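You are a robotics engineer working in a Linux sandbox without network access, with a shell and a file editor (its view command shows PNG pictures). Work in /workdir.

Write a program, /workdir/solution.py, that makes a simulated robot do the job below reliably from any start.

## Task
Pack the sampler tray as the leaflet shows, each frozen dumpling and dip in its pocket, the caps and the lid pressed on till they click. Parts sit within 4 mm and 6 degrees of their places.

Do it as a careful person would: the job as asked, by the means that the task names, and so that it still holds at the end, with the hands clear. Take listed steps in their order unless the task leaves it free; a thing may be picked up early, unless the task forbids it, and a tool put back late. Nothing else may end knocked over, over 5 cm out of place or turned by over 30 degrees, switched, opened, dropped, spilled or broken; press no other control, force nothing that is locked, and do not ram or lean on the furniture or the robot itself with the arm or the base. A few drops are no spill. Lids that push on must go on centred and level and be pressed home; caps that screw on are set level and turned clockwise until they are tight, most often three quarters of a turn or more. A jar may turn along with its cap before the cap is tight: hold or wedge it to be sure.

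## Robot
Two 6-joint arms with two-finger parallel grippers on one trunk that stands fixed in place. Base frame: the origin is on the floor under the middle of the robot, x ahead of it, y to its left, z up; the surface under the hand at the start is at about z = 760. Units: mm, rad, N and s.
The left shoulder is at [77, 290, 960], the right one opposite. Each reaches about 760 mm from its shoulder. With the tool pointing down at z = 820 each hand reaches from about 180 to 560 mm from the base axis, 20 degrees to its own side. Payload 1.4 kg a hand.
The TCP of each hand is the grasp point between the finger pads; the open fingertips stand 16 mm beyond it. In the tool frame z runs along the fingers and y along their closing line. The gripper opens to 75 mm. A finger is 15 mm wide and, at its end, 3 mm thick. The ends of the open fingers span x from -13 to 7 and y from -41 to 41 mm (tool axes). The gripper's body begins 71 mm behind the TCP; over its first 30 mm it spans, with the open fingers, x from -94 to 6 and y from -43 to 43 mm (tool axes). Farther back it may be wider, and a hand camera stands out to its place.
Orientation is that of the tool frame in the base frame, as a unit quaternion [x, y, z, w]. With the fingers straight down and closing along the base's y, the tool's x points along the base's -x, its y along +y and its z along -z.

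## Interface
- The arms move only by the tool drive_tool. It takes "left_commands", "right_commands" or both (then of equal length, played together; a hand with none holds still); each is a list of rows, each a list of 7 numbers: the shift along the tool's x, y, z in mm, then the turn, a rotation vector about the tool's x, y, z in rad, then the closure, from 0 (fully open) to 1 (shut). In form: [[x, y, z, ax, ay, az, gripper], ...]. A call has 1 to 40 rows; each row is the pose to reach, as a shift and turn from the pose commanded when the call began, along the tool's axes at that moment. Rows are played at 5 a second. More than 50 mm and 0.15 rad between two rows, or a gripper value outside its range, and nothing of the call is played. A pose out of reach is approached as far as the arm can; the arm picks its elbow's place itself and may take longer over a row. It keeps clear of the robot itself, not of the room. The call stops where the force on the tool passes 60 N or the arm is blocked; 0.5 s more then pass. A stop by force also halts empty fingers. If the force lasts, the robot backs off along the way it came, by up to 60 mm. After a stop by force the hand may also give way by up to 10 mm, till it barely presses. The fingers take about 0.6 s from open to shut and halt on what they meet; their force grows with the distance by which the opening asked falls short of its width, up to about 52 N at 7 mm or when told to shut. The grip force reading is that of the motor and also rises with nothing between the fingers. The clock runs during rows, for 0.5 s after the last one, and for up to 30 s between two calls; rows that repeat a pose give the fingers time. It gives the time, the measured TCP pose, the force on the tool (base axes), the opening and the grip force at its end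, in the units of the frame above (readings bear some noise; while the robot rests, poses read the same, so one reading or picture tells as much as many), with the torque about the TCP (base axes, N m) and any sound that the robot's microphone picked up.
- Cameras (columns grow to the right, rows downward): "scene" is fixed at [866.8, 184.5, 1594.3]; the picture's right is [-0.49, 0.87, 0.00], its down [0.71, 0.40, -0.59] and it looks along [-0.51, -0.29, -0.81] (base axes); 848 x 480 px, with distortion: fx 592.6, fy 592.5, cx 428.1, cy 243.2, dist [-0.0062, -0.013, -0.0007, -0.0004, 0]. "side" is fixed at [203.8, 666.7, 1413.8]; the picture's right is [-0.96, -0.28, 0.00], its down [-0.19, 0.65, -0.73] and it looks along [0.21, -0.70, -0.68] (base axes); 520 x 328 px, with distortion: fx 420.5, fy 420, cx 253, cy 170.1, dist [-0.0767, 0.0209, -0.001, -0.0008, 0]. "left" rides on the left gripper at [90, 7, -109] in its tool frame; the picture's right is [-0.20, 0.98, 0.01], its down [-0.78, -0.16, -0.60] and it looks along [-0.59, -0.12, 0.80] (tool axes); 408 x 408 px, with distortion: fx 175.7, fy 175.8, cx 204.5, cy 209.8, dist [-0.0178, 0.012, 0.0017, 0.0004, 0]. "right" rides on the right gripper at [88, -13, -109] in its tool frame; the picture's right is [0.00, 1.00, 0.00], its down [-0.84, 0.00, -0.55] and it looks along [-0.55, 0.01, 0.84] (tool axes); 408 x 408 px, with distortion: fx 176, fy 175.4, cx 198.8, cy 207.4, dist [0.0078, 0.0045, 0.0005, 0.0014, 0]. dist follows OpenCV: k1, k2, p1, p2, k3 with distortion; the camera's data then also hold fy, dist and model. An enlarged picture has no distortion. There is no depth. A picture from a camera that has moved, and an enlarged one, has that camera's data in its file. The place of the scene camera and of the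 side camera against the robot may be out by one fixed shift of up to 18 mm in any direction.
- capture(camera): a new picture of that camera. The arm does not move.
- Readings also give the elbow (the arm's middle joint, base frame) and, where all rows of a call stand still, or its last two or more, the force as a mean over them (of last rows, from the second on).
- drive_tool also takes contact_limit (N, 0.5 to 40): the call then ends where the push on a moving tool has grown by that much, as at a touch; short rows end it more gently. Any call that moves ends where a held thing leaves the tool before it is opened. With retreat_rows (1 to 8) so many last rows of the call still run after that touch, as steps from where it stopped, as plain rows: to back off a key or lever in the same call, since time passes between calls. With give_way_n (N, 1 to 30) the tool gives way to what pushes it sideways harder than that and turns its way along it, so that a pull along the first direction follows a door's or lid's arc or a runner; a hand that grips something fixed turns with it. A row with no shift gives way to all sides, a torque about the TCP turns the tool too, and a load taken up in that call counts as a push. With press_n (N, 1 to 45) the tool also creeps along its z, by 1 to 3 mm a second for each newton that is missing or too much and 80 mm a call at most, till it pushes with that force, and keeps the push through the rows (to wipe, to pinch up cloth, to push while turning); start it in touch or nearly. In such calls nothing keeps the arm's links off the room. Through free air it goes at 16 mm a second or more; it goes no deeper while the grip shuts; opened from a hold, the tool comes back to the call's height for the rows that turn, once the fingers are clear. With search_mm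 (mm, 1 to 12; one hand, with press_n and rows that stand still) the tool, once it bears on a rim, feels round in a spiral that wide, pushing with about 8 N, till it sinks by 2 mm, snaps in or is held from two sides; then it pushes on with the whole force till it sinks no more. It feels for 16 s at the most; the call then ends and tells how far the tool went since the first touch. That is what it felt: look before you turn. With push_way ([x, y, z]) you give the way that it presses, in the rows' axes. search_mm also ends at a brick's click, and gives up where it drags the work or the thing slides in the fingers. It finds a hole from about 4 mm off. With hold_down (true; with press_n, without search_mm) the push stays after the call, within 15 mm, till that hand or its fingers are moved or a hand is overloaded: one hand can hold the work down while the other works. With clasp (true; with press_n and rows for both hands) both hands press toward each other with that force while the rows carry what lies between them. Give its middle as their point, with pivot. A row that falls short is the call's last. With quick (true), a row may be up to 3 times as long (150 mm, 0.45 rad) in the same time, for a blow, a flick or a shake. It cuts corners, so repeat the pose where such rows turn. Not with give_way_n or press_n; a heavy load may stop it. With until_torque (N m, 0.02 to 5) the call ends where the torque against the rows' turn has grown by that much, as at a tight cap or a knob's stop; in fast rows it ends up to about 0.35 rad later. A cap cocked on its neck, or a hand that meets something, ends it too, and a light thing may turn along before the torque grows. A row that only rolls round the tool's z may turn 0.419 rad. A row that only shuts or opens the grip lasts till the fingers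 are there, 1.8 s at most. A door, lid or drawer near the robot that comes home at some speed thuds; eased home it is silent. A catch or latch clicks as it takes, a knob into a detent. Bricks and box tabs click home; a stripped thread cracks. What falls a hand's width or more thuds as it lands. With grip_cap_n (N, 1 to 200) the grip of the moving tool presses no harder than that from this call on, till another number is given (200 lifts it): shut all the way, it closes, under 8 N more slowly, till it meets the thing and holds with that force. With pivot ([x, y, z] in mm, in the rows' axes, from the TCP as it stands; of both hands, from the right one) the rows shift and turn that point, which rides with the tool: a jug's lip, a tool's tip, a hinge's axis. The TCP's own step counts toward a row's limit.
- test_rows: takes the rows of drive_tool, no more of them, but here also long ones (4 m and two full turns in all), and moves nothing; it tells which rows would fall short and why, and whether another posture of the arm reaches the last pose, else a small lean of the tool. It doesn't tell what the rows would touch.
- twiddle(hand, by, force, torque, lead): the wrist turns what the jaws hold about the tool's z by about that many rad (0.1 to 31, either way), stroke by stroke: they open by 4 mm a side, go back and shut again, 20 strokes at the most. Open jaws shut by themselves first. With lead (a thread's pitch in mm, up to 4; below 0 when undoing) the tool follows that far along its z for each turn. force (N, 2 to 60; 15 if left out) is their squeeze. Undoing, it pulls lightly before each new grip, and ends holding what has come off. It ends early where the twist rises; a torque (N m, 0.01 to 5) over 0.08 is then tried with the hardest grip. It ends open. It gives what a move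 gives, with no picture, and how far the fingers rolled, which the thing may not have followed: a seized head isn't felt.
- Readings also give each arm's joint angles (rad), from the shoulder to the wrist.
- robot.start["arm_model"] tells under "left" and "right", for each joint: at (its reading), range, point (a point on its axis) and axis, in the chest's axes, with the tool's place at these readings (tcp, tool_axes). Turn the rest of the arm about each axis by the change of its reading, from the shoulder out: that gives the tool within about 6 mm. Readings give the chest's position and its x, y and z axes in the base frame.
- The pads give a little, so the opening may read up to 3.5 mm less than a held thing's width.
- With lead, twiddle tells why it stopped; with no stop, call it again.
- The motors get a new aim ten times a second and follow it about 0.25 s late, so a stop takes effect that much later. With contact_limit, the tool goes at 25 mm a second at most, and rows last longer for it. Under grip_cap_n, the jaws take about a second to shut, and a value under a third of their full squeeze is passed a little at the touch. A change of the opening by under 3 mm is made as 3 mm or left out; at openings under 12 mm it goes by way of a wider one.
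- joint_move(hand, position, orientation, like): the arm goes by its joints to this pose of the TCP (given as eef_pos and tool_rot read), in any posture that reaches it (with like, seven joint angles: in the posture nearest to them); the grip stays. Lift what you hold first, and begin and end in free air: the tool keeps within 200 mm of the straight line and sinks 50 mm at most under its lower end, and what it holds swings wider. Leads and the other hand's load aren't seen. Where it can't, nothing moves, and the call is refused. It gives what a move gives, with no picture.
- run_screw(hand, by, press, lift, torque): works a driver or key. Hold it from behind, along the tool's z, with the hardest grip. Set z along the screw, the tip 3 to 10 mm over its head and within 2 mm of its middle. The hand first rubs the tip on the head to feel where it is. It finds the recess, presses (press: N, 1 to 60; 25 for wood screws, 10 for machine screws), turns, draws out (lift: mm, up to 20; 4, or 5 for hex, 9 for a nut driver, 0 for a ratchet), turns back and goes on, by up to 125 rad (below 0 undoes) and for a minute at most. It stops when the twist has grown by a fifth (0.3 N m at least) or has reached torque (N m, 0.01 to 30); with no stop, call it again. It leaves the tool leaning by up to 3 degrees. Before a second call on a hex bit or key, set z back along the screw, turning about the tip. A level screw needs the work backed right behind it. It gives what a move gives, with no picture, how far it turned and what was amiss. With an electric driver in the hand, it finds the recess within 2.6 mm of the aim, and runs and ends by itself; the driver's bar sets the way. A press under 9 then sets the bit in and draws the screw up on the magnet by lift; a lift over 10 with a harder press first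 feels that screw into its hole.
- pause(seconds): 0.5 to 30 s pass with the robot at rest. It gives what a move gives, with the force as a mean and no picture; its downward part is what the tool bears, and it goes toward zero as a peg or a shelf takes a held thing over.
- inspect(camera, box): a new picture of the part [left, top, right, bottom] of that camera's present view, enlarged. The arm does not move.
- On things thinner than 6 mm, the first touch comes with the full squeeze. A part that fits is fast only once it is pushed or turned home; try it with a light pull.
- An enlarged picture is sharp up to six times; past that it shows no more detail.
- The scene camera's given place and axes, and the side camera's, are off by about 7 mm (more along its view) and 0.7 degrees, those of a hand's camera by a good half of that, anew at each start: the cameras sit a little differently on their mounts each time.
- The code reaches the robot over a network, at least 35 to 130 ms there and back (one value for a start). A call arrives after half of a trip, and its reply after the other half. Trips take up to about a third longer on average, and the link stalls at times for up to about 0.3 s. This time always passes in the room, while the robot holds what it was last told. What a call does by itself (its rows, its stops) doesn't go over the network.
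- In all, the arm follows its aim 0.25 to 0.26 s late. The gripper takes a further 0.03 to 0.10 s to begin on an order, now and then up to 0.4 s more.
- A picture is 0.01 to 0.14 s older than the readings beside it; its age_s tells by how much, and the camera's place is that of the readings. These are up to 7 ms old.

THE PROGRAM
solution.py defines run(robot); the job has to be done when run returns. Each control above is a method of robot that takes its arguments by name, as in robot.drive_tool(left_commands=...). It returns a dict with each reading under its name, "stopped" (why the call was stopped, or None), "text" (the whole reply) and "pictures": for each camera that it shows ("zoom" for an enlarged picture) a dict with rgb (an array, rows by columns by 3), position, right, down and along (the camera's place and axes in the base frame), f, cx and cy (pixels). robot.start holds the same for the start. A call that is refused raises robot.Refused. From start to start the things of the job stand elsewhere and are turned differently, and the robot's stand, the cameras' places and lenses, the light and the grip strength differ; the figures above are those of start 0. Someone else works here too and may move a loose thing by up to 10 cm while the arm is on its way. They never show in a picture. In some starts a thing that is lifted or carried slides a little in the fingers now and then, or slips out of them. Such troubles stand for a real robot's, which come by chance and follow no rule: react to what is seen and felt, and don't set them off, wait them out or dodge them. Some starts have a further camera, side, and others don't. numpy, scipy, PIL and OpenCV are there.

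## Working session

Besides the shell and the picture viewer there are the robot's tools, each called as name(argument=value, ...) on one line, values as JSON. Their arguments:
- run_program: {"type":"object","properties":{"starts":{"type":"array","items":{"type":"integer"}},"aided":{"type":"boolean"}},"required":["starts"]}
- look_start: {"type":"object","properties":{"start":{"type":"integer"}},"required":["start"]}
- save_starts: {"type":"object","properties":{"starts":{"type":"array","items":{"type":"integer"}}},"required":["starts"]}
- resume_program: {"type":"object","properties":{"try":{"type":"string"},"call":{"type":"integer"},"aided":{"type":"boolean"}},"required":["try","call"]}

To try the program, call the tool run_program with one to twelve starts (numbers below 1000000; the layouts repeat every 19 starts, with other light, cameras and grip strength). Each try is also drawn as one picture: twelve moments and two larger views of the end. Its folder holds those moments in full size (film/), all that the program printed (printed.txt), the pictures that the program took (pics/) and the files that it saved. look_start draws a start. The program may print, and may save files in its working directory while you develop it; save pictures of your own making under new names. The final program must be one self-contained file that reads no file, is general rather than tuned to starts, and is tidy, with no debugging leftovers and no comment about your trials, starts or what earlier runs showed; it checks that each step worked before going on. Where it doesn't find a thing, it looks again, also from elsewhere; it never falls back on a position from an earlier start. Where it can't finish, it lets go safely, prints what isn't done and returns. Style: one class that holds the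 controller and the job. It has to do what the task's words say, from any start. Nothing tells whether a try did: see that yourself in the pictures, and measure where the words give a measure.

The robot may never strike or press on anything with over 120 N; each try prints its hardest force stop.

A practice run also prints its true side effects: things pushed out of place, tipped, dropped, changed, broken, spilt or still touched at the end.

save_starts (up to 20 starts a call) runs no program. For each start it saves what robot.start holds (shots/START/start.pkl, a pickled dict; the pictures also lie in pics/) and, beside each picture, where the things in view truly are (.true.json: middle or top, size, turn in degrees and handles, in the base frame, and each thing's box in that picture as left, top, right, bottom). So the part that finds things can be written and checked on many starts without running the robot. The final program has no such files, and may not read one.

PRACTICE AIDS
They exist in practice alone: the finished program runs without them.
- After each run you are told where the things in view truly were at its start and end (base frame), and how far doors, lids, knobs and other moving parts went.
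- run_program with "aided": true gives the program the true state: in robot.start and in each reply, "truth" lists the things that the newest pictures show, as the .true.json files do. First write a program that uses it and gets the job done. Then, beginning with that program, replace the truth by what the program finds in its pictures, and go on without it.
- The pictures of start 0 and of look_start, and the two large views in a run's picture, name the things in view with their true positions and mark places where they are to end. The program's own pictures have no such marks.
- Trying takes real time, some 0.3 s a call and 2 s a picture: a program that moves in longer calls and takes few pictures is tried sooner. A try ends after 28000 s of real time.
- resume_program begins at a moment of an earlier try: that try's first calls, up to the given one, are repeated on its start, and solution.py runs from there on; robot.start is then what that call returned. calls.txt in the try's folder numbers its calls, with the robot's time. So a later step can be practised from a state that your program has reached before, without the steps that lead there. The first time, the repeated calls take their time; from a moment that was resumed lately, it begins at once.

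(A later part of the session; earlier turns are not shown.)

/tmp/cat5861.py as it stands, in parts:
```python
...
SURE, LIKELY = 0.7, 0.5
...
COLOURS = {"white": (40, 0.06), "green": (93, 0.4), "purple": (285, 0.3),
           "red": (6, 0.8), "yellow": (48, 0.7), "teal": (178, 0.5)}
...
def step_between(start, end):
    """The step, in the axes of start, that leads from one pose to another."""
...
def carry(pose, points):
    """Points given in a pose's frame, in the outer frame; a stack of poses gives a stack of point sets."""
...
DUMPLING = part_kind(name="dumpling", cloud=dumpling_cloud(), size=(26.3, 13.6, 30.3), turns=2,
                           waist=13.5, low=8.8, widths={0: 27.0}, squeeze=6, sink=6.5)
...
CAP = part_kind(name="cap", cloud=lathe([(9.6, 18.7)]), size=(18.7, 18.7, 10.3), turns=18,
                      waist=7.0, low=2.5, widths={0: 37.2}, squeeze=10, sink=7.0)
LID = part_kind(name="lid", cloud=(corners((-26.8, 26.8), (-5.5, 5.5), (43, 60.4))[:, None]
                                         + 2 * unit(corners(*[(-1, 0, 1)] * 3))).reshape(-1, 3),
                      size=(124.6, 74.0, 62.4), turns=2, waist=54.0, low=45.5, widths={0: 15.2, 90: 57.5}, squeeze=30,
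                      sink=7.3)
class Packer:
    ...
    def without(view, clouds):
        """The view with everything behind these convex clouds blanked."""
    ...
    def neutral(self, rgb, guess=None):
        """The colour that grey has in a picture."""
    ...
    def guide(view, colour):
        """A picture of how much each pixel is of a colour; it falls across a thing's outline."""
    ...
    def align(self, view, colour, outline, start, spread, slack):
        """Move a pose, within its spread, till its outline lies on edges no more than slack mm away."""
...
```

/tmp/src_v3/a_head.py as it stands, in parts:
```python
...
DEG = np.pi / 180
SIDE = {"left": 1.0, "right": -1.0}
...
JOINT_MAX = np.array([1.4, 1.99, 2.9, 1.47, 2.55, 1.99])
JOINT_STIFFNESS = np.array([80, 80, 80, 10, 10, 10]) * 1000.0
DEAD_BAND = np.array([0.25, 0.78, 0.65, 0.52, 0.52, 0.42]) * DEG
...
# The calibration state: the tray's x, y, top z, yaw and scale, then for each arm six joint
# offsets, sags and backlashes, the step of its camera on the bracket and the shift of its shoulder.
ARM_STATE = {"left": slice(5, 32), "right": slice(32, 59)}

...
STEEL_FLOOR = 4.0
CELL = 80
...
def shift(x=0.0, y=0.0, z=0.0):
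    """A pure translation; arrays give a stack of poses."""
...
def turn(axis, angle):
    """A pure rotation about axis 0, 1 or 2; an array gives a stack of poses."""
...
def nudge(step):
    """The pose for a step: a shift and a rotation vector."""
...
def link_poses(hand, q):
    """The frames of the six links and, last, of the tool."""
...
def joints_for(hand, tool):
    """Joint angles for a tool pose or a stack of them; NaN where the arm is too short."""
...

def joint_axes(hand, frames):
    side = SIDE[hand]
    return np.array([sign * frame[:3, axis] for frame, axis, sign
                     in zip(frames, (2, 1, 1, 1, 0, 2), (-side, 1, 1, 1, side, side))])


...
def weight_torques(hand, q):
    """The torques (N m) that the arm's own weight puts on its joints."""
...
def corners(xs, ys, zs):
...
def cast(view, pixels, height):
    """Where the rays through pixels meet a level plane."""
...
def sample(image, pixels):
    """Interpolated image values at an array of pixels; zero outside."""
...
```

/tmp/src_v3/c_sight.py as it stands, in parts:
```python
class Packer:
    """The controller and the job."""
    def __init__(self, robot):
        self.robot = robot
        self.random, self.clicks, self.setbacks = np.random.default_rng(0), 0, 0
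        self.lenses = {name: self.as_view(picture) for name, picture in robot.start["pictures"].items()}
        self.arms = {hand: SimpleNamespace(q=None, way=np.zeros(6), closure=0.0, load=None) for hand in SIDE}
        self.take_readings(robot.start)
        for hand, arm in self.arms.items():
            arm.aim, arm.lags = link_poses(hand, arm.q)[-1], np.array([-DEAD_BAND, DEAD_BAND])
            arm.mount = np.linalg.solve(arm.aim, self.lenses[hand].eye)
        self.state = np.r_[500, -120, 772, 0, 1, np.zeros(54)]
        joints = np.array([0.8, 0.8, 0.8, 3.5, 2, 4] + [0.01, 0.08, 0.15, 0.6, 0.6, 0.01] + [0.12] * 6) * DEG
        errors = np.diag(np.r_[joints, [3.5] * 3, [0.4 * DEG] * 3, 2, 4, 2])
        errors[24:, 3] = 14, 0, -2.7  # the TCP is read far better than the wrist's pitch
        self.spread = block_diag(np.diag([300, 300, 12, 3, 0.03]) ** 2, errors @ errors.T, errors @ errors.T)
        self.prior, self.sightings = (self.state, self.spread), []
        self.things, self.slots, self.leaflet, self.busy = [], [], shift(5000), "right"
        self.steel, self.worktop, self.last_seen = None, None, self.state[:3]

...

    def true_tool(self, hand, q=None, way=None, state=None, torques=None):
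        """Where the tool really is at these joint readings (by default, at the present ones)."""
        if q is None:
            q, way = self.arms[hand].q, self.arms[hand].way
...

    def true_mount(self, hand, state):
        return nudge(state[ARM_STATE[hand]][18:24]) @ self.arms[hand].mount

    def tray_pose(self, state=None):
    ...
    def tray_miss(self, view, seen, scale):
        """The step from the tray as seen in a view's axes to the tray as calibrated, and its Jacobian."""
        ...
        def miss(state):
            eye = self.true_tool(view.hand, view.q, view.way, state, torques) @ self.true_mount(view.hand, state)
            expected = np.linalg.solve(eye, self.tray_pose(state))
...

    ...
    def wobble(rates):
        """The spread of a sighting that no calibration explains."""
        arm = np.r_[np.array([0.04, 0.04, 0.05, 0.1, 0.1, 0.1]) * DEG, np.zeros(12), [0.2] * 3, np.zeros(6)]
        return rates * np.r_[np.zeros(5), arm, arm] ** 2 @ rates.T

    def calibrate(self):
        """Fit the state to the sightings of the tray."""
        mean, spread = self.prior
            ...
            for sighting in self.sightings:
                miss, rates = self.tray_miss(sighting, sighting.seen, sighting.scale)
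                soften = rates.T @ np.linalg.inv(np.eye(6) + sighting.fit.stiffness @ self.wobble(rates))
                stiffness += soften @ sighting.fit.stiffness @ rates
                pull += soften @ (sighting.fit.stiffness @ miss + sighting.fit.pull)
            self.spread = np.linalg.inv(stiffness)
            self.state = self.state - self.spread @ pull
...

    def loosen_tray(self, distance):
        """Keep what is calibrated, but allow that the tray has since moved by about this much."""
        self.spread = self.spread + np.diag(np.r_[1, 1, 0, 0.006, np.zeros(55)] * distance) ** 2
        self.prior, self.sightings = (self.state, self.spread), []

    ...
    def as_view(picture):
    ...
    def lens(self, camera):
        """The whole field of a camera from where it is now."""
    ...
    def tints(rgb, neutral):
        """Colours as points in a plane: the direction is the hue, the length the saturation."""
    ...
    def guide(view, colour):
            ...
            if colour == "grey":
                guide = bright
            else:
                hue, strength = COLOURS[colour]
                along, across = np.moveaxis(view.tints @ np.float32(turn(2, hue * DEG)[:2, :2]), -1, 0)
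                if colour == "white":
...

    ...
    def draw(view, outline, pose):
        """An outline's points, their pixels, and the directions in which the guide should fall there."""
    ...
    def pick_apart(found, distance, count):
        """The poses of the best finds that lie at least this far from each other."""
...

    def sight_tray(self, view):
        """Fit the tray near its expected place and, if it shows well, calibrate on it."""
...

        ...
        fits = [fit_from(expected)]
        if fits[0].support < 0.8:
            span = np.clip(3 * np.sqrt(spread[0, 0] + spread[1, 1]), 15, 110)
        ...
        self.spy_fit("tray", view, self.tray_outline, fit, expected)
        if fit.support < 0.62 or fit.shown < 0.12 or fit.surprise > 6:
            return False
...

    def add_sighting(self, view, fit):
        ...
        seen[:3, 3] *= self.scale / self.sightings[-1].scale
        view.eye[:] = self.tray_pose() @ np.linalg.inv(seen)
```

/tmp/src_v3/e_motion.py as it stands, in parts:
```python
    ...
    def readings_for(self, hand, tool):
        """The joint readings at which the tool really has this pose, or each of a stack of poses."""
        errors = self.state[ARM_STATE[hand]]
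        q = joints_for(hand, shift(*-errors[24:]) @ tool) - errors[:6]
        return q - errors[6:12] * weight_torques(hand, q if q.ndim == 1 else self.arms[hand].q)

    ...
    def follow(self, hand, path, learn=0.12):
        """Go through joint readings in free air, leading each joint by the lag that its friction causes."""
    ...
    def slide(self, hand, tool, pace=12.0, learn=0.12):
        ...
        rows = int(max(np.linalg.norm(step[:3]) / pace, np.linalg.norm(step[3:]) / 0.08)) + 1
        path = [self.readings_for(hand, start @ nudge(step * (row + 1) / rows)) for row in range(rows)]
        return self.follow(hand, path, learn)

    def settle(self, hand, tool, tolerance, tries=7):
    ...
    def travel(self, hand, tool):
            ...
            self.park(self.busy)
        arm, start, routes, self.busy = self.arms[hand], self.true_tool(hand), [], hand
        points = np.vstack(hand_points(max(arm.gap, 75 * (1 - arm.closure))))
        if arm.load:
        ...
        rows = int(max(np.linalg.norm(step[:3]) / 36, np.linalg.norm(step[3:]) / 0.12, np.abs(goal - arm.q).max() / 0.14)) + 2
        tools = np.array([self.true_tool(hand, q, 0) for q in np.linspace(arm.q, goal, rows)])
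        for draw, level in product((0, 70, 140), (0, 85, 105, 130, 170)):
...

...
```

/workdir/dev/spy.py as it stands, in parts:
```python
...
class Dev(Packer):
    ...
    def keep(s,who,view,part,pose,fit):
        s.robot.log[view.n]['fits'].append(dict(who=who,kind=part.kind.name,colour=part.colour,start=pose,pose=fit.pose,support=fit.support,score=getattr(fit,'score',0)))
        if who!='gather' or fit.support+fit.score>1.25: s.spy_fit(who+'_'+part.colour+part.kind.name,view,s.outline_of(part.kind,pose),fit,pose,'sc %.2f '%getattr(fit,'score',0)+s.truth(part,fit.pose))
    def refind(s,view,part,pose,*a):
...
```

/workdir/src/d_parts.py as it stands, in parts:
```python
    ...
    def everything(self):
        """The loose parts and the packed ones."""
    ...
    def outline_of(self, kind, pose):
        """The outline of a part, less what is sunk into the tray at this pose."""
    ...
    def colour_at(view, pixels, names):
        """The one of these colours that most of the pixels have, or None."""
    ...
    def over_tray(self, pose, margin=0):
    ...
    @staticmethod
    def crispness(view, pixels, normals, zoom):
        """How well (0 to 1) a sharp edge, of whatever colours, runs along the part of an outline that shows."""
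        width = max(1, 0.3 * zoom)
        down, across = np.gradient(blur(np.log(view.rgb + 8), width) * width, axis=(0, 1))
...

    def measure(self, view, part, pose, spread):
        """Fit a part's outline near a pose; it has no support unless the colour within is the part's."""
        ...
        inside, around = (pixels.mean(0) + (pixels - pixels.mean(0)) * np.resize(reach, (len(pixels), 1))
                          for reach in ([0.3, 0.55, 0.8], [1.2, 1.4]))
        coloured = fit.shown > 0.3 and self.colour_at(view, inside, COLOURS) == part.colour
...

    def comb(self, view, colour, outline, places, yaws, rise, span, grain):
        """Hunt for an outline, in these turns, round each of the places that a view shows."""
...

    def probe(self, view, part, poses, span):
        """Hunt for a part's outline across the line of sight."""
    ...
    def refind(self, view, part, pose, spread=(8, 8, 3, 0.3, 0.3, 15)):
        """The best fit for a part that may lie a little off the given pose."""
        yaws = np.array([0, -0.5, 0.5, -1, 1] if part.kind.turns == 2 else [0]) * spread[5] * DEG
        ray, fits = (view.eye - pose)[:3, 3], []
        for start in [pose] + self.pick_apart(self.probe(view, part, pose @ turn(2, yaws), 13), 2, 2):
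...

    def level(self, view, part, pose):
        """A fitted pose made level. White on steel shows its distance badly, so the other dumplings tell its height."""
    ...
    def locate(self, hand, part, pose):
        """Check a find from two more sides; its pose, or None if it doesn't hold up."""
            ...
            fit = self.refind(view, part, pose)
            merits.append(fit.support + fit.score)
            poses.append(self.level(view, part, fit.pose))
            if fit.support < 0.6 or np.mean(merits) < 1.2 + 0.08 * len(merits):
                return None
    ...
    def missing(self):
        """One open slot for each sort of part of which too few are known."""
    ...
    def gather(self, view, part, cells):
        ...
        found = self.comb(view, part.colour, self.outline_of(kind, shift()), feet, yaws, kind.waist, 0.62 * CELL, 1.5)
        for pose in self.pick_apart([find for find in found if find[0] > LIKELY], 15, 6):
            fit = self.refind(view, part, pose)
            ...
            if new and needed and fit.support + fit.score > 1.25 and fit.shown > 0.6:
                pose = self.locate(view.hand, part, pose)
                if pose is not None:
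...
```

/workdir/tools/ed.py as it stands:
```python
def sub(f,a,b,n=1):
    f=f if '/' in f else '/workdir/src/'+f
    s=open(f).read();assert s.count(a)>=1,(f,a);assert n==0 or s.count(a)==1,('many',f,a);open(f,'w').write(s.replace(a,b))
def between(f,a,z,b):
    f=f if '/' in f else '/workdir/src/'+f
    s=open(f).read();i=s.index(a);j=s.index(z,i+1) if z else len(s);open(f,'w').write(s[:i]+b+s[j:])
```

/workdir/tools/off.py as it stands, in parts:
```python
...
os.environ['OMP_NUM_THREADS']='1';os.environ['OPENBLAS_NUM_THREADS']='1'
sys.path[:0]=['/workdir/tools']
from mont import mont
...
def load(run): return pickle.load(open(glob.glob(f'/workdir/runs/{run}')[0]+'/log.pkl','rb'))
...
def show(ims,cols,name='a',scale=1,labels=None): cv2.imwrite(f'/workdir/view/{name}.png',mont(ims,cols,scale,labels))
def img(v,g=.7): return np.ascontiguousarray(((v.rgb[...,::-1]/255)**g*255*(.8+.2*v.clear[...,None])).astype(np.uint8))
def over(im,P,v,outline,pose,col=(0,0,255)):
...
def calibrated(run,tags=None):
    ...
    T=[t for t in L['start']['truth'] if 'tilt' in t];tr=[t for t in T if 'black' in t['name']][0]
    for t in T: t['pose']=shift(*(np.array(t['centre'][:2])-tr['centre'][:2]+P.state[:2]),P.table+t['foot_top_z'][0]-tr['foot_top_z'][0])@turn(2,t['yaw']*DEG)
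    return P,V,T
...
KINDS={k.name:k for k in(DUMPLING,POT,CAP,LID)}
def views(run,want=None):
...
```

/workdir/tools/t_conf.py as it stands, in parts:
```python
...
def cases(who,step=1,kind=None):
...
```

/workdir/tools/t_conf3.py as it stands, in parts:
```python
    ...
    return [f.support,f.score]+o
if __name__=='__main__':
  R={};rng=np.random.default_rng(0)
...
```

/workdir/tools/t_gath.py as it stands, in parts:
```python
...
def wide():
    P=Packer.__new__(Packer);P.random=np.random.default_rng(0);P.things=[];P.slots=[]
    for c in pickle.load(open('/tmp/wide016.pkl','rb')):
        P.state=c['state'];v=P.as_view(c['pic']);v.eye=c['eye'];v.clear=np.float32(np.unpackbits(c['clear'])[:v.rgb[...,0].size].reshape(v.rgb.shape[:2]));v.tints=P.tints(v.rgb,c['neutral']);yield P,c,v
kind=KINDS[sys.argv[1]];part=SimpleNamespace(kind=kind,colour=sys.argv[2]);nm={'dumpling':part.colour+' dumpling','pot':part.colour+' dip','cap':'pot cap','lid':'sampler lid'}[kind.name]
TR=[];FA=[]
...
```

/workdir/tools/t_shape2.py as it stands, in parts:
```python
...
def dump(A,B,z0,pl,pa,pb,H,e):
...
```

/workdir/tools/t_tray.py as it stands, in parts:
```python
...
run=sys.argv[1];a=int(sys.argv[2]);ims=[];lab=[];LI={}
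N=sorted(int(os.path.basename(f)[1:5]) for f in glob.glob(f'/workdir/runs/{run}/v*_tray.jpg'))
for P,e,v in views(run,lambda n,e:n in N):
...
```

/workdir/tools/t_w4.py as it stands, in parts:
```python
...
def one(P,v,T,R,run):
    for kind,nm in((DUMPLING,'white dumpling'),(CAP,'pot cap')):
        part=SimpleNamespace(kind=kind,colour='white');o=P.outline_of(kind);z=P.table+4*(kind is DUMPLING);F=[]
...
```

```bash
cd /workdir/tools && cp -r ../src /tmp/src_v4 && cat > /tmp/e1.py <<'EOF'
import sys; sys.path.insert(0,'/workdir/tools')
from ed import *
sub('a_head.py','''the step of its camera on the bracket and the shift of its shoulder.
ARM_STATE = {"left": slice(5, 32), "right": slice(32, 59)}''','''the step of its camera on the bracket and the shift and tilt of its foot.
ARM_STATE = {"left": slice(5, 34), "right": slice(34, 63)}''')
sub('a_head.py','''def joint_axes(hand, frames):''','''def footing(hand, errors, q, sense):
    """The shift and tilt of an arm's foot, which fade as it gets straight; sense is 1 for read joints, -1 for true ones."""
    side = SIDE[hand]
    outward = errors[0] * np.cos(q[..., 0]) - side * errors[1] * np.sin(q[..., 0])
    share = np.clip(20 * (q[..., 2] - 0.24 - 0.09 * sense * np.sign(outward)) / (np.abs(outward) + 1e-6), 0, 1)
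    x, y, z, roll, pitch = np.multiply.outer(errors, share)
    return shift(60 + x, 300 * side + y, 960 + z) @ turn(0, roll) @ turn(1, pitch) @ shift(-60, -300 * side, -960)


def joint_axes(hand, frames):''')
sub('c_sight.py','closure=0.0, load=None)','closure=0.0, load=None, trim=shift())')
sub('c_sight.py','np.zeros(54)','np.zeros(58)')
sub('c_sight.py','[0.8, 0.8, 0.8, 3.5, 2, 4]','[0.6, 0.6, 0.6, 3.5, 2, 4]')
sub('c_sight.py','[0.4 * DEG] * 3, 2, 4, 2])\n        errors[24:, 3]','[0.4 * DEG] * 3, 2, 4, 2, 0.3 * DEG, 0.9 * DEG])\n        errors[24:27, 3]')
between('c_sight.py','    def true_tool(','    def true_mount(','''    def tool_at(self, hand, q, way, state, torques=None):
        """Where the tool really is at these joint readings, if the joints came this way."""
        errors = state[ARM_STATE[hand]]
        torques = weight_torques(hand, q) if torques is None else torques
        q = q + errors[:6] + errors[6:12] * torques + errors[12:18] * way
        return footing(hand, errors[24:], q, 1) @ link_poses(hand, q)[-1]

    def true_tool(self, hand):
        """Where the tool is now, trimmed by the last sight of the tray from near here."""
        arm = self.arms[hand]
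        return arm.trim @ self.tool_at(hand, arm.q, arm.way, self.state)

''')
sub('c_sight.py','eye = self.true_tool(view.hand, view.q','eye = self.tool_at(view.hand, view.q')
sub('c_sight.py','[0.2] * 3, np.zeros(6)]','[0.2] * 3, np.zeros(8)]')
sub('c_sight.py','"""Fit the state to the sightings of the tray."""','"""Fit the state to the sightings of the tray; those that came as a surprise count less."""')
sub('c_sight.py','''                miss, rates = self.tray_miss(sighting, sighting.seen, sighting.scale)
                soften = rates.T @ np.linalg.inv(np.eye(6) + sighting.fit.stiffness @ self.wobble(rates))
                stiffness += soften @ sighting.fit.stiffness @ rates
                pull += soften @ (sighting.fit.stiffness @ miss + sighting.fit.pull)
''','''                fit, (miss, rates) = sighting.fit, self.tray_miss(sighting, sighting.seen, sighting.scale)
                soften = rates.T @ np.linalg.inv(np.eye(6) + fit.stiffness @ self.wobble(rates) * max(1, fit.surprise / 3) ** 2)
                stiffness += soften @ fit.stiffness @ rates
                pull += soften @ (fit.stiffness @ miss + fit.pull)
''')
sub('c_sight.py','np.zeros(55)','np.zeros(59)')
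sub('c_sight.py','''        view.eye[:] = self.tray_pose() @ np.linalg.inv(seen)
''','''        view.eye[:] = self.tray_pose() @ np.linalg.inv(seen)
        arm = self.arms[view.hand]
        arm.trim = view.eye @ np.linalg.inv(self.lens(view.hand).eye) @ arm.trim
''')
sub('c_sight.py','def sight_tray(self, view):','def sight_tray(self, view, strict=False):')
sub('c_sight.py','if fits[0].support < 0.8:','if fits[0].support < 0.9:')
sub('c_sight.py','or fit.surprise > 6:','or fit.surprise > (6 if strict or fit.support < 0.85 else 30):')
sub('e_motion.py','''        errors = self.state[ARM_STATE[hand]]
        q = joints_for(hand, shift(*-errors[24:]) @ tool) - errors[:6]
''','''        errors, q = self.state[ARM_STATE[hand]], joints_for(hand, tool)
        foot = footing(hand, errors[24:], np.nan_to_num(q), -1)
        q = np.where(q[..., 2:3] > STRAIGHT_ELBOW, joints_for(hand, np.linalg.solve(foot, tool)) - errors[:6], np.nan)
''')
sub('a_head.py','JOINT_STIFFNESS =','STRAIGHT_ELBOW = 0.45\nJOINT_STIFFNESS =')
sub('e_motion.py','''        path = [self.readings_for(hand, start @ nudge(step * (row + 1) / rows)) for row in range(rows)]
        return self.follow(hand, path, learn)
''','''        path = np.array([self.readings_for(hand, start @ nudge(step * row / rows)) for row in range(rows + 1)])
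        return self.follow(hand, path[1:] + np.nan_to_num(self.arms[hand].q - path[0]), learn)
''')
sub('e_motion.py','''        arm, start, routes, self.busy = self.arms[hand], self.true_tool(hand), [], hand
''','''        arm, routes, self.busy = self.arms[hand], [], hand
        arm.trim = shift()
        start = self.true_tool(hand)
''')
sub('e_motion.py','self.true_tool(hand, q, 0)','self.tool_at(hand, q, 0, self.state)')
sub('d_parts.py','([0.3, 0.55, 0.8], [1.2, 1.4])','([0.5, 0.7, 0.85], [1.2, 1.4])')
EOF
python /tmp/e1.py && cat > t_pleat.py <<'EOF'
from t_conf import *
def tex(P,v,part,pose):
    _,px,_=P.draw(v,P.outline_of(part.kind,pose),pose);m=px.mean(0)
    pts=np.array([m+(px-m)*r for r in(.15,.3,.45,.6)]).reshape(-1,2);ok=sample(v.clear,pts)>.99
    b=np.log(sample(v.rgb,pts).mean(1)+8)[ok];A=np.c_[pts[ok],np.ones(ok.sum())]
    if ok.sum()<20: return 0,0
    return b.std(),np.subtract(*np.percentile(b,[75,15]))
part=SimpleNamespace(kind=DUMPLING,colour='white');kind=DUMPLING
TR=[];FA=[];P=Packer.__new__(Packer);P.random=np.random.default_rng(0);P.things=[];P.slots=[]
for c in pickle.load(open('/tmp/wide016.pkl','rb'))[int(sys.argv[1])::2]:
    P.state=c['state'];v=P.as_view(c['pic']);v.eye=c['eye'];v.clear=np.float32(np.unpackbits(c['clear'])[:v.rgb[...,0].size].reshape(v.rgb.shape[:2]));v.tints=P.tints(v.rgb,c['neutral'])
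    mid=cast(v,np.array([v.rgb.shape[1::-1]])/2,P.table)[0];cells=mid+corners((-80,0,80),(-80,0,80),[STEEL_FLOOR])
    T=[p for n,p in c['all'] if 'white dump' in n]
    found=P.comb(v,part.colour,P.outline_of(kind,shift()),cells,np.arange(0,180,10)*DEG,kind.waist,.62*CELL,1.5);got=[]
    for rank,pose in enumerate(P.pick_apart(found,15,6)):
        sc=[s for s,p in found if p is pose][0];f=P.refind(v,part,pose);d=[np.linalg.norm((f.pose-p)[:2,3]) for p in T]
        if f.shown<.6 or f.support==0: continue
        r=(sc,f.support,*tex(P,v,part,f.pose))
        if min(d)<12:
            if np.argmin(d) not in got: got.append(np.argmin(d));TR.append(r)
        elif min(d)>30: FA.append(r)
pickle.dump((TR,FA),open('/tmp/pleat%s.pkl'%sys.argv[1],'wb'))
EOF
(python t_pleat.py 0 & python t_pleat.py 1; wait); python - <<'EOF'
import pickle,numpy as np
np.set_printoptions(precision=3,suppress=True,linewidth=170)
a,b=[pickle.load(open('/tmp/pleat%d.pkl'%i,'rb')) for i in(0,1)];t=np.array(a[0]+b[0]);f=np.array(a[1]+b[1])
print(len(t),np.percentile(t,[0,2,5,20,50,95,100],axis=0));g=f[f[:,0]+f[:,1]>1.05];print(len(f),len(g));print(g[np.argsort(g[:,3])][::2])
EOF
```

```text
85 [[0.38  0.165 0.041 0.076]
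 [0.527 0.278 0.053 0.084]
 [0.603 0.358 0.064 0.118]
 [0.744 0.477 0.088 0.156]
 [0.931 0.705 0.114 0.205]
 [1.08  0.885 0.173 0.325]
 [1.107 0.917 0.198 0.423]]
1456 136
[[0.689 0.516 0.009 0.002]
 [0.551 0.559 0.005 0.002]
 [0.573 0.501 0.001 0.003]
 [0.672 0.565 0.006 0.003]
 [0.714 0.487 0.004 0.003]
 [0.594 0.497 0.002 0.004]
 [0.632 0.545 0.005 0.006]
 [0.505 0.568 0.013 0.007]
 [0.671 0.484 0.005 0.008]
 [0.512 0.547 0.01  0.013]
 [0.588 0.479 0.014 0.014]
 [0.591 0.497 0.009 0.014]
 [0.544 0.602 0.01  0.015]
 [0.509 0.557 0.262 0.018]
 [0.6   0.515 0.011 0.018]
 [0.623 0.614 0.012 0.019]
 [0.601 0.458 0.031 0.021]
 [0.742 0.677 0.011 0.021]
 [0.552 0.549 0.014 0.022]
 [0.633 0.565 0.046 0.023]
 [0.583 0.491 0.024 0.025]
 [0.601 0.498 0.024 0.026]
 [0.562 0.633 0.026 0.026]
 [0.509 0.576 0.018 0.03 ]
 [0.604 0.577 0.055 0.031]
 [0.61  0.605 0.018 0.032]
 [0.588 0.584 0.021 0.032]
 [0.611 0.472 0.052 0.033]
 [0.572 0.612 0.02  0.036]
 [0.588 0.522 0.033 0.04 ]
 [0.621 0.559 0.023 0.042]
 [0.508 0.581 0.044 0.05 ]
 [0.554 0.511 0.032 0.05 ]
 [0.696 0.645 0.042 0.051]
 [0.513 0.574 0.025 0.052]
 [0.564 0.527 0.029 0.053]
 [0.555 0.618 0.031 0.063]
 [0.589 0.554 0.041 0.07 ]
 [0.601 0.607 0.054 0.076]
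 [0.562 0.494 0.052 0.083]
 [0.586 0.587 0.037 0.084]
 [0.598 0.486 0.056 0.086]
 [0.599 0.487 0.046 0.087]
 [0.634 0.5   0.044 0.092]
 [0.595 0.554 0.045 0.095]
 [0.649 0.52  0.07  0.099]
 [0.662 0.508 0.062 0.1  ]
 [0.623 0.502 0.068 0.105]
 [0.558 0.502 0.056 0.111]
 [0.578 0.504 0.063 0.118]
 [0.568 0.493 0.075 0.134]
 [0.6   0.504 0.077 0.17 ]
 [0.581 0.491 0.102 0.213]
 [0.605 0.458 0.13  0.279]
 [0.567 0.515 0.13  0.303]
 [0.636 0.492 0.153 0.311]
 [0.621 0.491 0.192 0.327]
 [0.711 0.541 0.185 0.347]
 [0.645 0.46  0.291 0.37 ]
 [0.602 0.514 0.216 0.396]
 [0.648 0.454 0.265 0.42 ]
 [0.55  0.525 0.227 0.486]
 [0.529 0.589 0.349 0.519]
 [0.611 0.58  0.365 0.542]
 [0.638 0.584 0.354 0.625]
 [0.546 0.51  0.365 0.672]
 [0.57  0.492 0.306 0.706]
 [0.551 0.547 0.386 0.81 ]]
```

```bash
cd /workdir/tools && cat > /tmp/e2.py <<'EOF'
import sys; sys.path.insert(0,'/workdir/tools')
from ed import *
between('d_parts.py','    def measure(','    def comb(','''    def resembles(self, view, part, pose, pixels):
        """Whether an outline holds the part's colour; white must also stand out from the dark tray, or show its pleats."""
        core, inside, around = (pixels.mean(0) + (pixels - pixels.mean(0)) * np.resize(reach, (len(pixels), 1))
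                                for reach in ([0.15, 0.3, 0.45, 0.6], [0.5, 0.7, 0.85], [1.2, 1.4]))
        if self.colour_at(view, inside, COLOURS) != part.colour:
            return False
        if part.colour != "white":
            return True
        if self.over_tray(pose) and pose[2, 3] < self.state[2] + 5:
            return np.median(sample(view.rgb, inside)) > 1.6 * np.percentile(sample(view.rgb, around), 40)
        return part.kind is CAP or np.ptp(np.percentile(sample(self.guide(view, "grey"), core), (15, 75))) > 0.055

    def measure(self, view, part, pose, spread):
        """Fit a part's outline near a pose. A white dumpling's is faint at best, so it gets credit for that."""
        spread = np.array(spread) * (1, 1, 1, DEG, DEG, DEG if part.kind.turns == 2 else 1e-5)
        outline = self.outline_of(part.kind, pose)
        fit = self.align(view, part.colour, outline, pose, np.diag(spread ** 2), 3)
        _, pixels, normals = self.draw(view, outline, fit.pose)
        fit.support = 0
        if fit.shown > 0.3 and self.resembles(view, part, fit.pose, pixels):
            fit.support = self.crispness(view, pixels, normals, pose) + 0.1 * (part.kind is DUMPLING and part.colour == "white")
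        return fit

''')
sub('d_parts.py','''    def crispness(view, pixels, normals, zoom):
        """How well (0 to 1) a sharp edge, of whatever colours, runs along the part of an outline that shows."""
''','''    def crispness(view, pixels, normals, pose):
        """How well (0 to 1) a sharp edge, of whatever colours, runs along the part of an outline that shows."""
        zoom = view.f / np.linalg.norm((view.eye - pose)[:3, 3])
''')
between('d_parts.py','        ray, fits = (view.eye - pose)','    def level(','''        ray, fits, found = (view.eye - pose)[:3, 3], [], self.probe(view, part, pose @ turn(2, yaws), 13)
        for start in [pose] + self.pick_apart(found, 2, 2):
            along = np.linalg.lstsq(ray[:, None] / np.c_[list(spread[:3])], (pose - start)[:3, 3] / spread[:3], rcond=None)[0]
            fits.append(self.measure(view, part, shift(*along * ray) @ start, spread))
        fit = max(fits, key=lambda fit: fit.support + 0.04 * (fit is fits[0]))
        fit.merit = (fit.support + max([0.8 * fit.support] + [score for score, _ in found])) / 2
        return fit

''')
sub('d_parts.py','merits.append(fit.support + fit.score)','merits.append(fit.merit)')
sub('d_parts.py','if fit.support < 0.6 or np.mean(merits) < 1.2 + 0.08 * len(merits):','if fit.support < 0.45 or np.mean(merits) < 0.6 + 0.04 * len(merits):')
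between('d_parts.py','        for pose in self.pick_apart([find for find','                pose = self.locate(','''        for pose in self.pick_apart([find for find in found if find[0] > (0.33 if kind is CAP else LIKELY)], 15, 6):
            if not any(slot.kind is kind and slot.colour == part.colour for slot in self.missing()):
                return
            fit = self.refind(view, part, pose)
            others = [other.pose[:2, 3] for other in self.everything() if other.colour == part.colour]
            if fit.merit > 0.62 and fit.shown > 0.6 and all(np.linalg.norm(other - fit.pose[:2, 3]) > 20 for other in others):
''')
sub('/workdir/dev/spy.py',"score=getattr(fit,'score',0))","score=getattr(fit,'merit',0))")
sub('/workdir/dev/spy.py',"fit.support+fit.score>1.25","fit.merit>.62")
sub('/workdir/dev/spy.py',"getattr(fit,'score',0)+s.truth","getattr(fit,'merit',0)+s.truth")
EOF
python /tmp/e2.py; cat > t_conf5.py <<'EOF'
from t_conf import *
who=sys.argv[1];R={}
for P,c,v,part in cases(who,int(sys.argv[2])):
    st=c['fit']['start']
    if c['true'] is None or np.linalg.norm((c['true']-st)[:3,3])>12: continue
    f=P.measure(v,part,st,(2,1.5,.4,1,1,2)) if who=='held' else P.refind(v,part,st,(4,4,.5,1,1,8)) if who=='check_slot' else P.refind(v,part,st)
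    R.setdefault(part.colour[0]+part.kind.name,[]).append([f.support,getattr(f,'merit',0),c['n'],int(c['run'][9:])])
o=[who]
for k,r in sorted(R.items()):
    r=np.array(r);o.append('  %s %d sup %s merit %s %s'%(k,len(r),np.percentile(r[:,0],[0,3,10,50]),np.percentile(r[:,1],[0,5,50]),r[np.argsort(r[:,0])[:3],2:].astype(int).tolist()))
print('\n'.join(o))
EOF
(python t_conf5.py held 1; python t_conf5.py locate 1 ) & (python t_conf5.py check_slot 1; python t_conf5.py confirm 1); wait; ls ../runs/016_start55 | grep -v '^v0' | head -20
```

```text
held
  gdumpling 115 sup [0.47 0.52 0.61 0.75] merit [0. 0. 0.] [[527, 31], [564, 31], [529, 31]]
  pdumpling 94 sup [0.45 0.52 0.58 0.74] merit [0. 0. 0.] [[408, 53], [979, 24], [432, 53]]
  rpot 24 sup [0.77 0.77 0.77 0.84] merit [0. 0. 0.] [[435, 55], [527, 19], [940, 31]]
  tlid 31 sup [0.7  0.76 0.8  0.88] merit [0. 0. 0.] [[798, 56], [1230, 31], [538, 55]]
  wcap 51 sup [0.37 0.56 0.59 0.72] merit [0. 0. 0.] [[505, 20], [578, 33], [547, 20]]
  wdumpling 141 sup [0.32 0.61 0.72 0.88] merit [0. 0. 0.] [[379, 31], [257, 53], [239, 53]]
  ypot 25 sup [0.71 0.75 0.78 0.87] merit [0. 0. 0.] [[607, 24], [505, 19], [493, 33]]
check_slot
  gdumpling 102 sup [0.   0.63 0.72 0.85] merit [0.13 0.73 0.82] [[737, 53], [631, 53], [738, 53]]
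  pdumpling 96 sup [0.5  0.63 0.69 0.85] merit [0.57 0.71 0.81] [[740, 53], [741, 53], [415, 53]]
  rpot 8 sup [0.72 0.72 0.74 0.8 ] merit [0.78 0.78 0.82] [[640, 56], [532, 33], [947, 31]]
  tlid 6 sup [0.67 0.68 0.72 0.78] merit [0.74 0.76 0.81] [[653, 33], [551, 55], [806, 56]]
  wcap 16 sup [0.85 0.85 0.86 0.9 ] merit [0.83 0.84 0.92] [[569, 53], [770, 24], [609, 53]]
  wdumpling 108 sup [0.   0.93 0.96 1.03] merit [0.22 1.   1.09] [[734, 53], [628, 53], [735, 53]]
  ypot 8 sup [0.76 0.76 0.77 0.8 ] merit [0.79 0.79 0.83] [[615, 24], [422, 55], [616, 56]]
locate
  gdumpling 57 sup [0.7  0.82 0.84 0.9 ] merit [0.74 0.77 0.83] [[167, 24], [169, 24], [95, 24]]
  pdumpling 54 sup [0.65 0.76 0.83 0.9 ] merit [0.7  0.77 0.84] [[108, 33], [101, 20], [106, 33]]
  rpot 18 sup [0.62 0.74 0.87 0.93] merit [0.61 0.75 0.84] [[74, 55], [80, 19], [72, 55]]
  tlid 20 sup [0.79 0.8  0.82 0.9 ] merit [0.79 0.79 0.85] [[727, 53], [142, 55], [725, 53]]
  wcap 38 sup [0.89 0.91 0.92 0.97] merit [0.8  0.82 0.96] [[82, 19], [70, 26], [240, 19]]
  wdumpling 63 sup [0.52 0.6  0.75 0.87] merit [0.54 0.67 0.8 ] [[166, 56], [89, 53], [123, 56]]
  ypot 18 sup [0.85 0.88 0.9  0.92] merit [0.77 0.81 0.84] [[160, 56], [109, 26], [158, 56]]
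confirm
  gdumpling 116 sup [0.39 0.61 0.74 0.84] merit [0.48 0.7  0.83] [[557, 31], [1055, 31], [584, 31]]
  pdumpling 99 sup [0.42 0.69 0.75 0.85] merit [0.48 0.72 0.84] [[1152, 31], [1143, 31], [398, 20]]
  rpot 24 sup [0.79 0.82 0.86 0.9 ] merit [0.71 0.75 0.84] [[534, 53], [427, 55], [424, 55]]
  tlid 30 sup [0.69 0.7  0.73 0.93] merit [0.69 0.7  0.88] [[1022, 24], [910, 24], [914, 24]]
  wcap 49 sup [0.77 0.84 0.88 0.93] merit [0.69 0.77 0.92] [[646, 56], [652, 24], [643, 24]]
  wdumpling 132 sup [0.44 0.62 0.66 0.85] merit [0.4  0.59 0.85] [[140, 20], [193, 53], [199, 53]]
  ypot 24 sup [0.8  0.8  0.81 0.87] merit [0.72 0.73 0.81] [[397, 55], [500, 19], [442, 20]]
calls.txt
film
film.png
log.pkl
notes.txt
pics
printed.txt
solution.py
```

```bash
cd /workdir/tools && cat > t_lid.py <<'EOF'
from off import *
def make():
    C=[]
    for r in '55 56 31 33 19 20 53'.split():
        run='016_start'+r;L=load(run);N=sorted(int(os.path.basename(f)[1:5]) for f in glob.glob(f'/workdir/runs/{run}/v*_tray.jpg'))
        first=min(n for n,e in enumerate(L['log']) if any(f['who']=='held' and f['kind']=='lid' for f in e.get('fits',[])));S=pickle.loads(L['snaps'][max(k for k in L['snaps'] if k<first)]);del L;k=0
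        for P,e,v in views(run,lambda n,e:n in N and n>first):
            F=[f for f in e['fits'] if f['kind']=='lid'];tool=P.true_tool(v.hand) if 0 else None
            T=[t for t in e['truth'] if 'black' in t['name']];Ld=[t for t in e['truth'] if 'sampler lid' in t['name']]
            if not T or not Ld or np.hypot(*np.subtract(T[0]['centre'],Ld[0]['centre'])[:2])>30: continue
            k+=1
            if k<7: C.append(dict(run=r,n=v.n,pic=e['pic'],eye=e['eye'],clear=e['clear'],state=e['state'],slots=S['slots'],neutral=P.neutral(v.rgb,P.neutral(P.lenses[v.hand].rgb)),T=T[0],Ld=Ld[0]))
    pickle.dump(C,open('/tmp/lid016.pkl','wb'))
def lids():
    P=Packer.__new__(Packer);P.random=np.random.default_rng(0)
    for c in pickle.load(open('/tmp/lid016.pkl','rb')):
        P.state=c['state'];P.slots=c['slots'];v=P.as_view(c['pic']);v.eye=c['eye'];v.clear=np.float32(np.unpackbits(c['clear'])[:v.rgb[...,0].size].reshape(v.rgb.shape[:2]));v.tints=P.tints(v.rgb,c['neutral'])
        for t in P.slots: t.kind=KINDS[t.kind.name]
        d=np.subtract(c['Ld']['centre'],c['T']['centre'])[:2];P.things=[SimpleNamespace(kind=LID,colour='teal',pose=shift(*(P.state[:2]+d),P.table+c['Ld']['foot_top_z'][1]-62.4*P.scale-c['T']['foot_top_z'][0])@turn(2,c['Ld']['yaw']*DEG))]
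        yield P,c,P.without(v,[carry(P.things[0].pose,LID.cloud*P.scale)])
if __name__=='__main__':
    if not os.path.exists('/tmp/lid016.pkl'):
        Packer.true_tool=lambda s,h:shift();Packer.true_mount=lambda s,h,x:shift();make()
    ims=[];lab=[]
    for P,c,v in lids(): ims.append(cv2.resize(over(img(v,.8),P,v,P.tray_outline,P.tray_pose()),(400,300)));lab.append('%s %d'%(c['run'],c['n']))
    print(len(ims));show(ims[::2][:16],4,'a',1,lab[::2][:16])
EOF
python t_lid.py
```

```text
35
```

View /workdir/view/a.png

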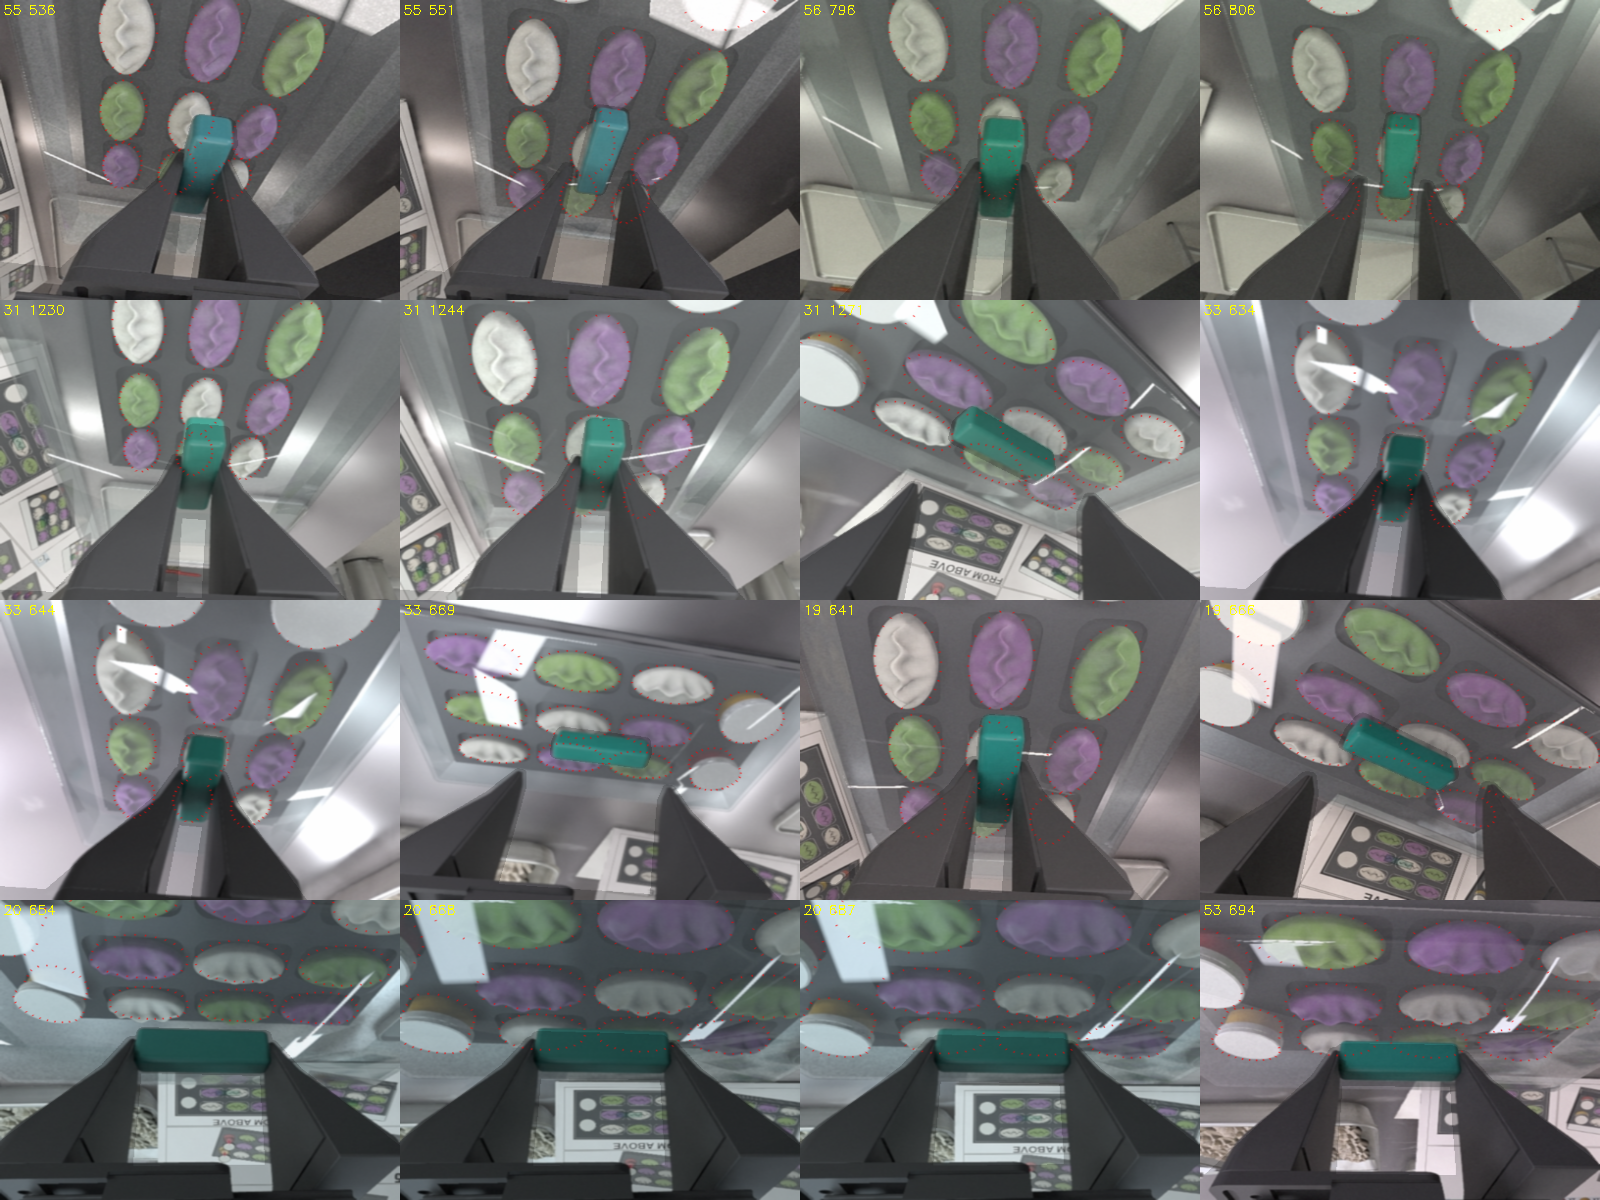

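```bash
cd /workdir/tools && cat > /tmp/e3.py <<'EOF'
import sys; sys.path.insert(0,'/workdir/tools')
from ed import *
sub('c_sight.py','''                guide = bright
            else:''','''                guide = bright
            elif colour == "vivid":
                guide = bright + 2 * np.linalg.norm(view.tints, axis=2)
            else:''')
EOF
python /tmp/e3.py; cat > t_lid2.py <<'EOF'
from t_lid import *
sp=np.diag([3,3,1.5,.3*DEG,.3*DEG,1*DEG])**2;rng=np.random.default_rng(1);R=[]
def cr(P,v,f): return P.crispness(v,*P.draw(v,P.tray_outline,f.pose)[1:],f.pose)
for P,c,v in lids():
    o=[];T=P.tray_pose();a=rng.uniform(0,6.28)
    for col in('grey','vivid'):
        f=P.align(v,col,P.tray_outline,T,sp,5);g=P.align(v,col,P.tray_outline,T@shift(3*np.cos(a),3*np.sin(a)),sp,5);b=P.align(v,col,P.tray_outline,T@shift(18*np.cos(a),18*np.sin(a)),sp,5)
        o+=[(f.support+f.near)/2,cr(P,v,f),(b.support+b.near)/2,cr(P,v,b),np.linalg.norm((f.pose-g.pose)[:3,3])]
    R.append(o+list(step_between(T,f.pose)/[1,1,1,DEG,DEG,DEG]))
R=np.array(R);print(np.percentile(R,[0,10,50,90,100],axis=0))
EOF
python t_lid2.py
```

```text
[[ 0.46  0.53  0.02  0.11  0.    0.74  0.53  0.27  0.1   0.   -1.23 -2.88 -1.24 -0.18 -0.26 -0.21]
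 [ 0.5   0.56  0.05  0.13  0.01  0.78  0.56  0.35  0.12  0.   -1.12 -0.86 -1.03 -0.09 -0.08 -0.13]
 [ 0.69  0.63  0.1   0.17  0.02  0.88  0.63  0.53  0.16  0.03 -0.44  0.09  0.01 -0.01  0.06 -0.  ]
 [ 0.94  0.84  0.14  0.23  0.04  0.97  0.84  0.68  0.21  0.09  0.34  0.83  0.98  0.11  0.18  0.15]
 [ 0.98  0.88  0.2   0.29  0.04  0.99  0.88  0.72  0.31  5.26  1.32  1.61  1.13  0.19  0.24  0.23]]
```

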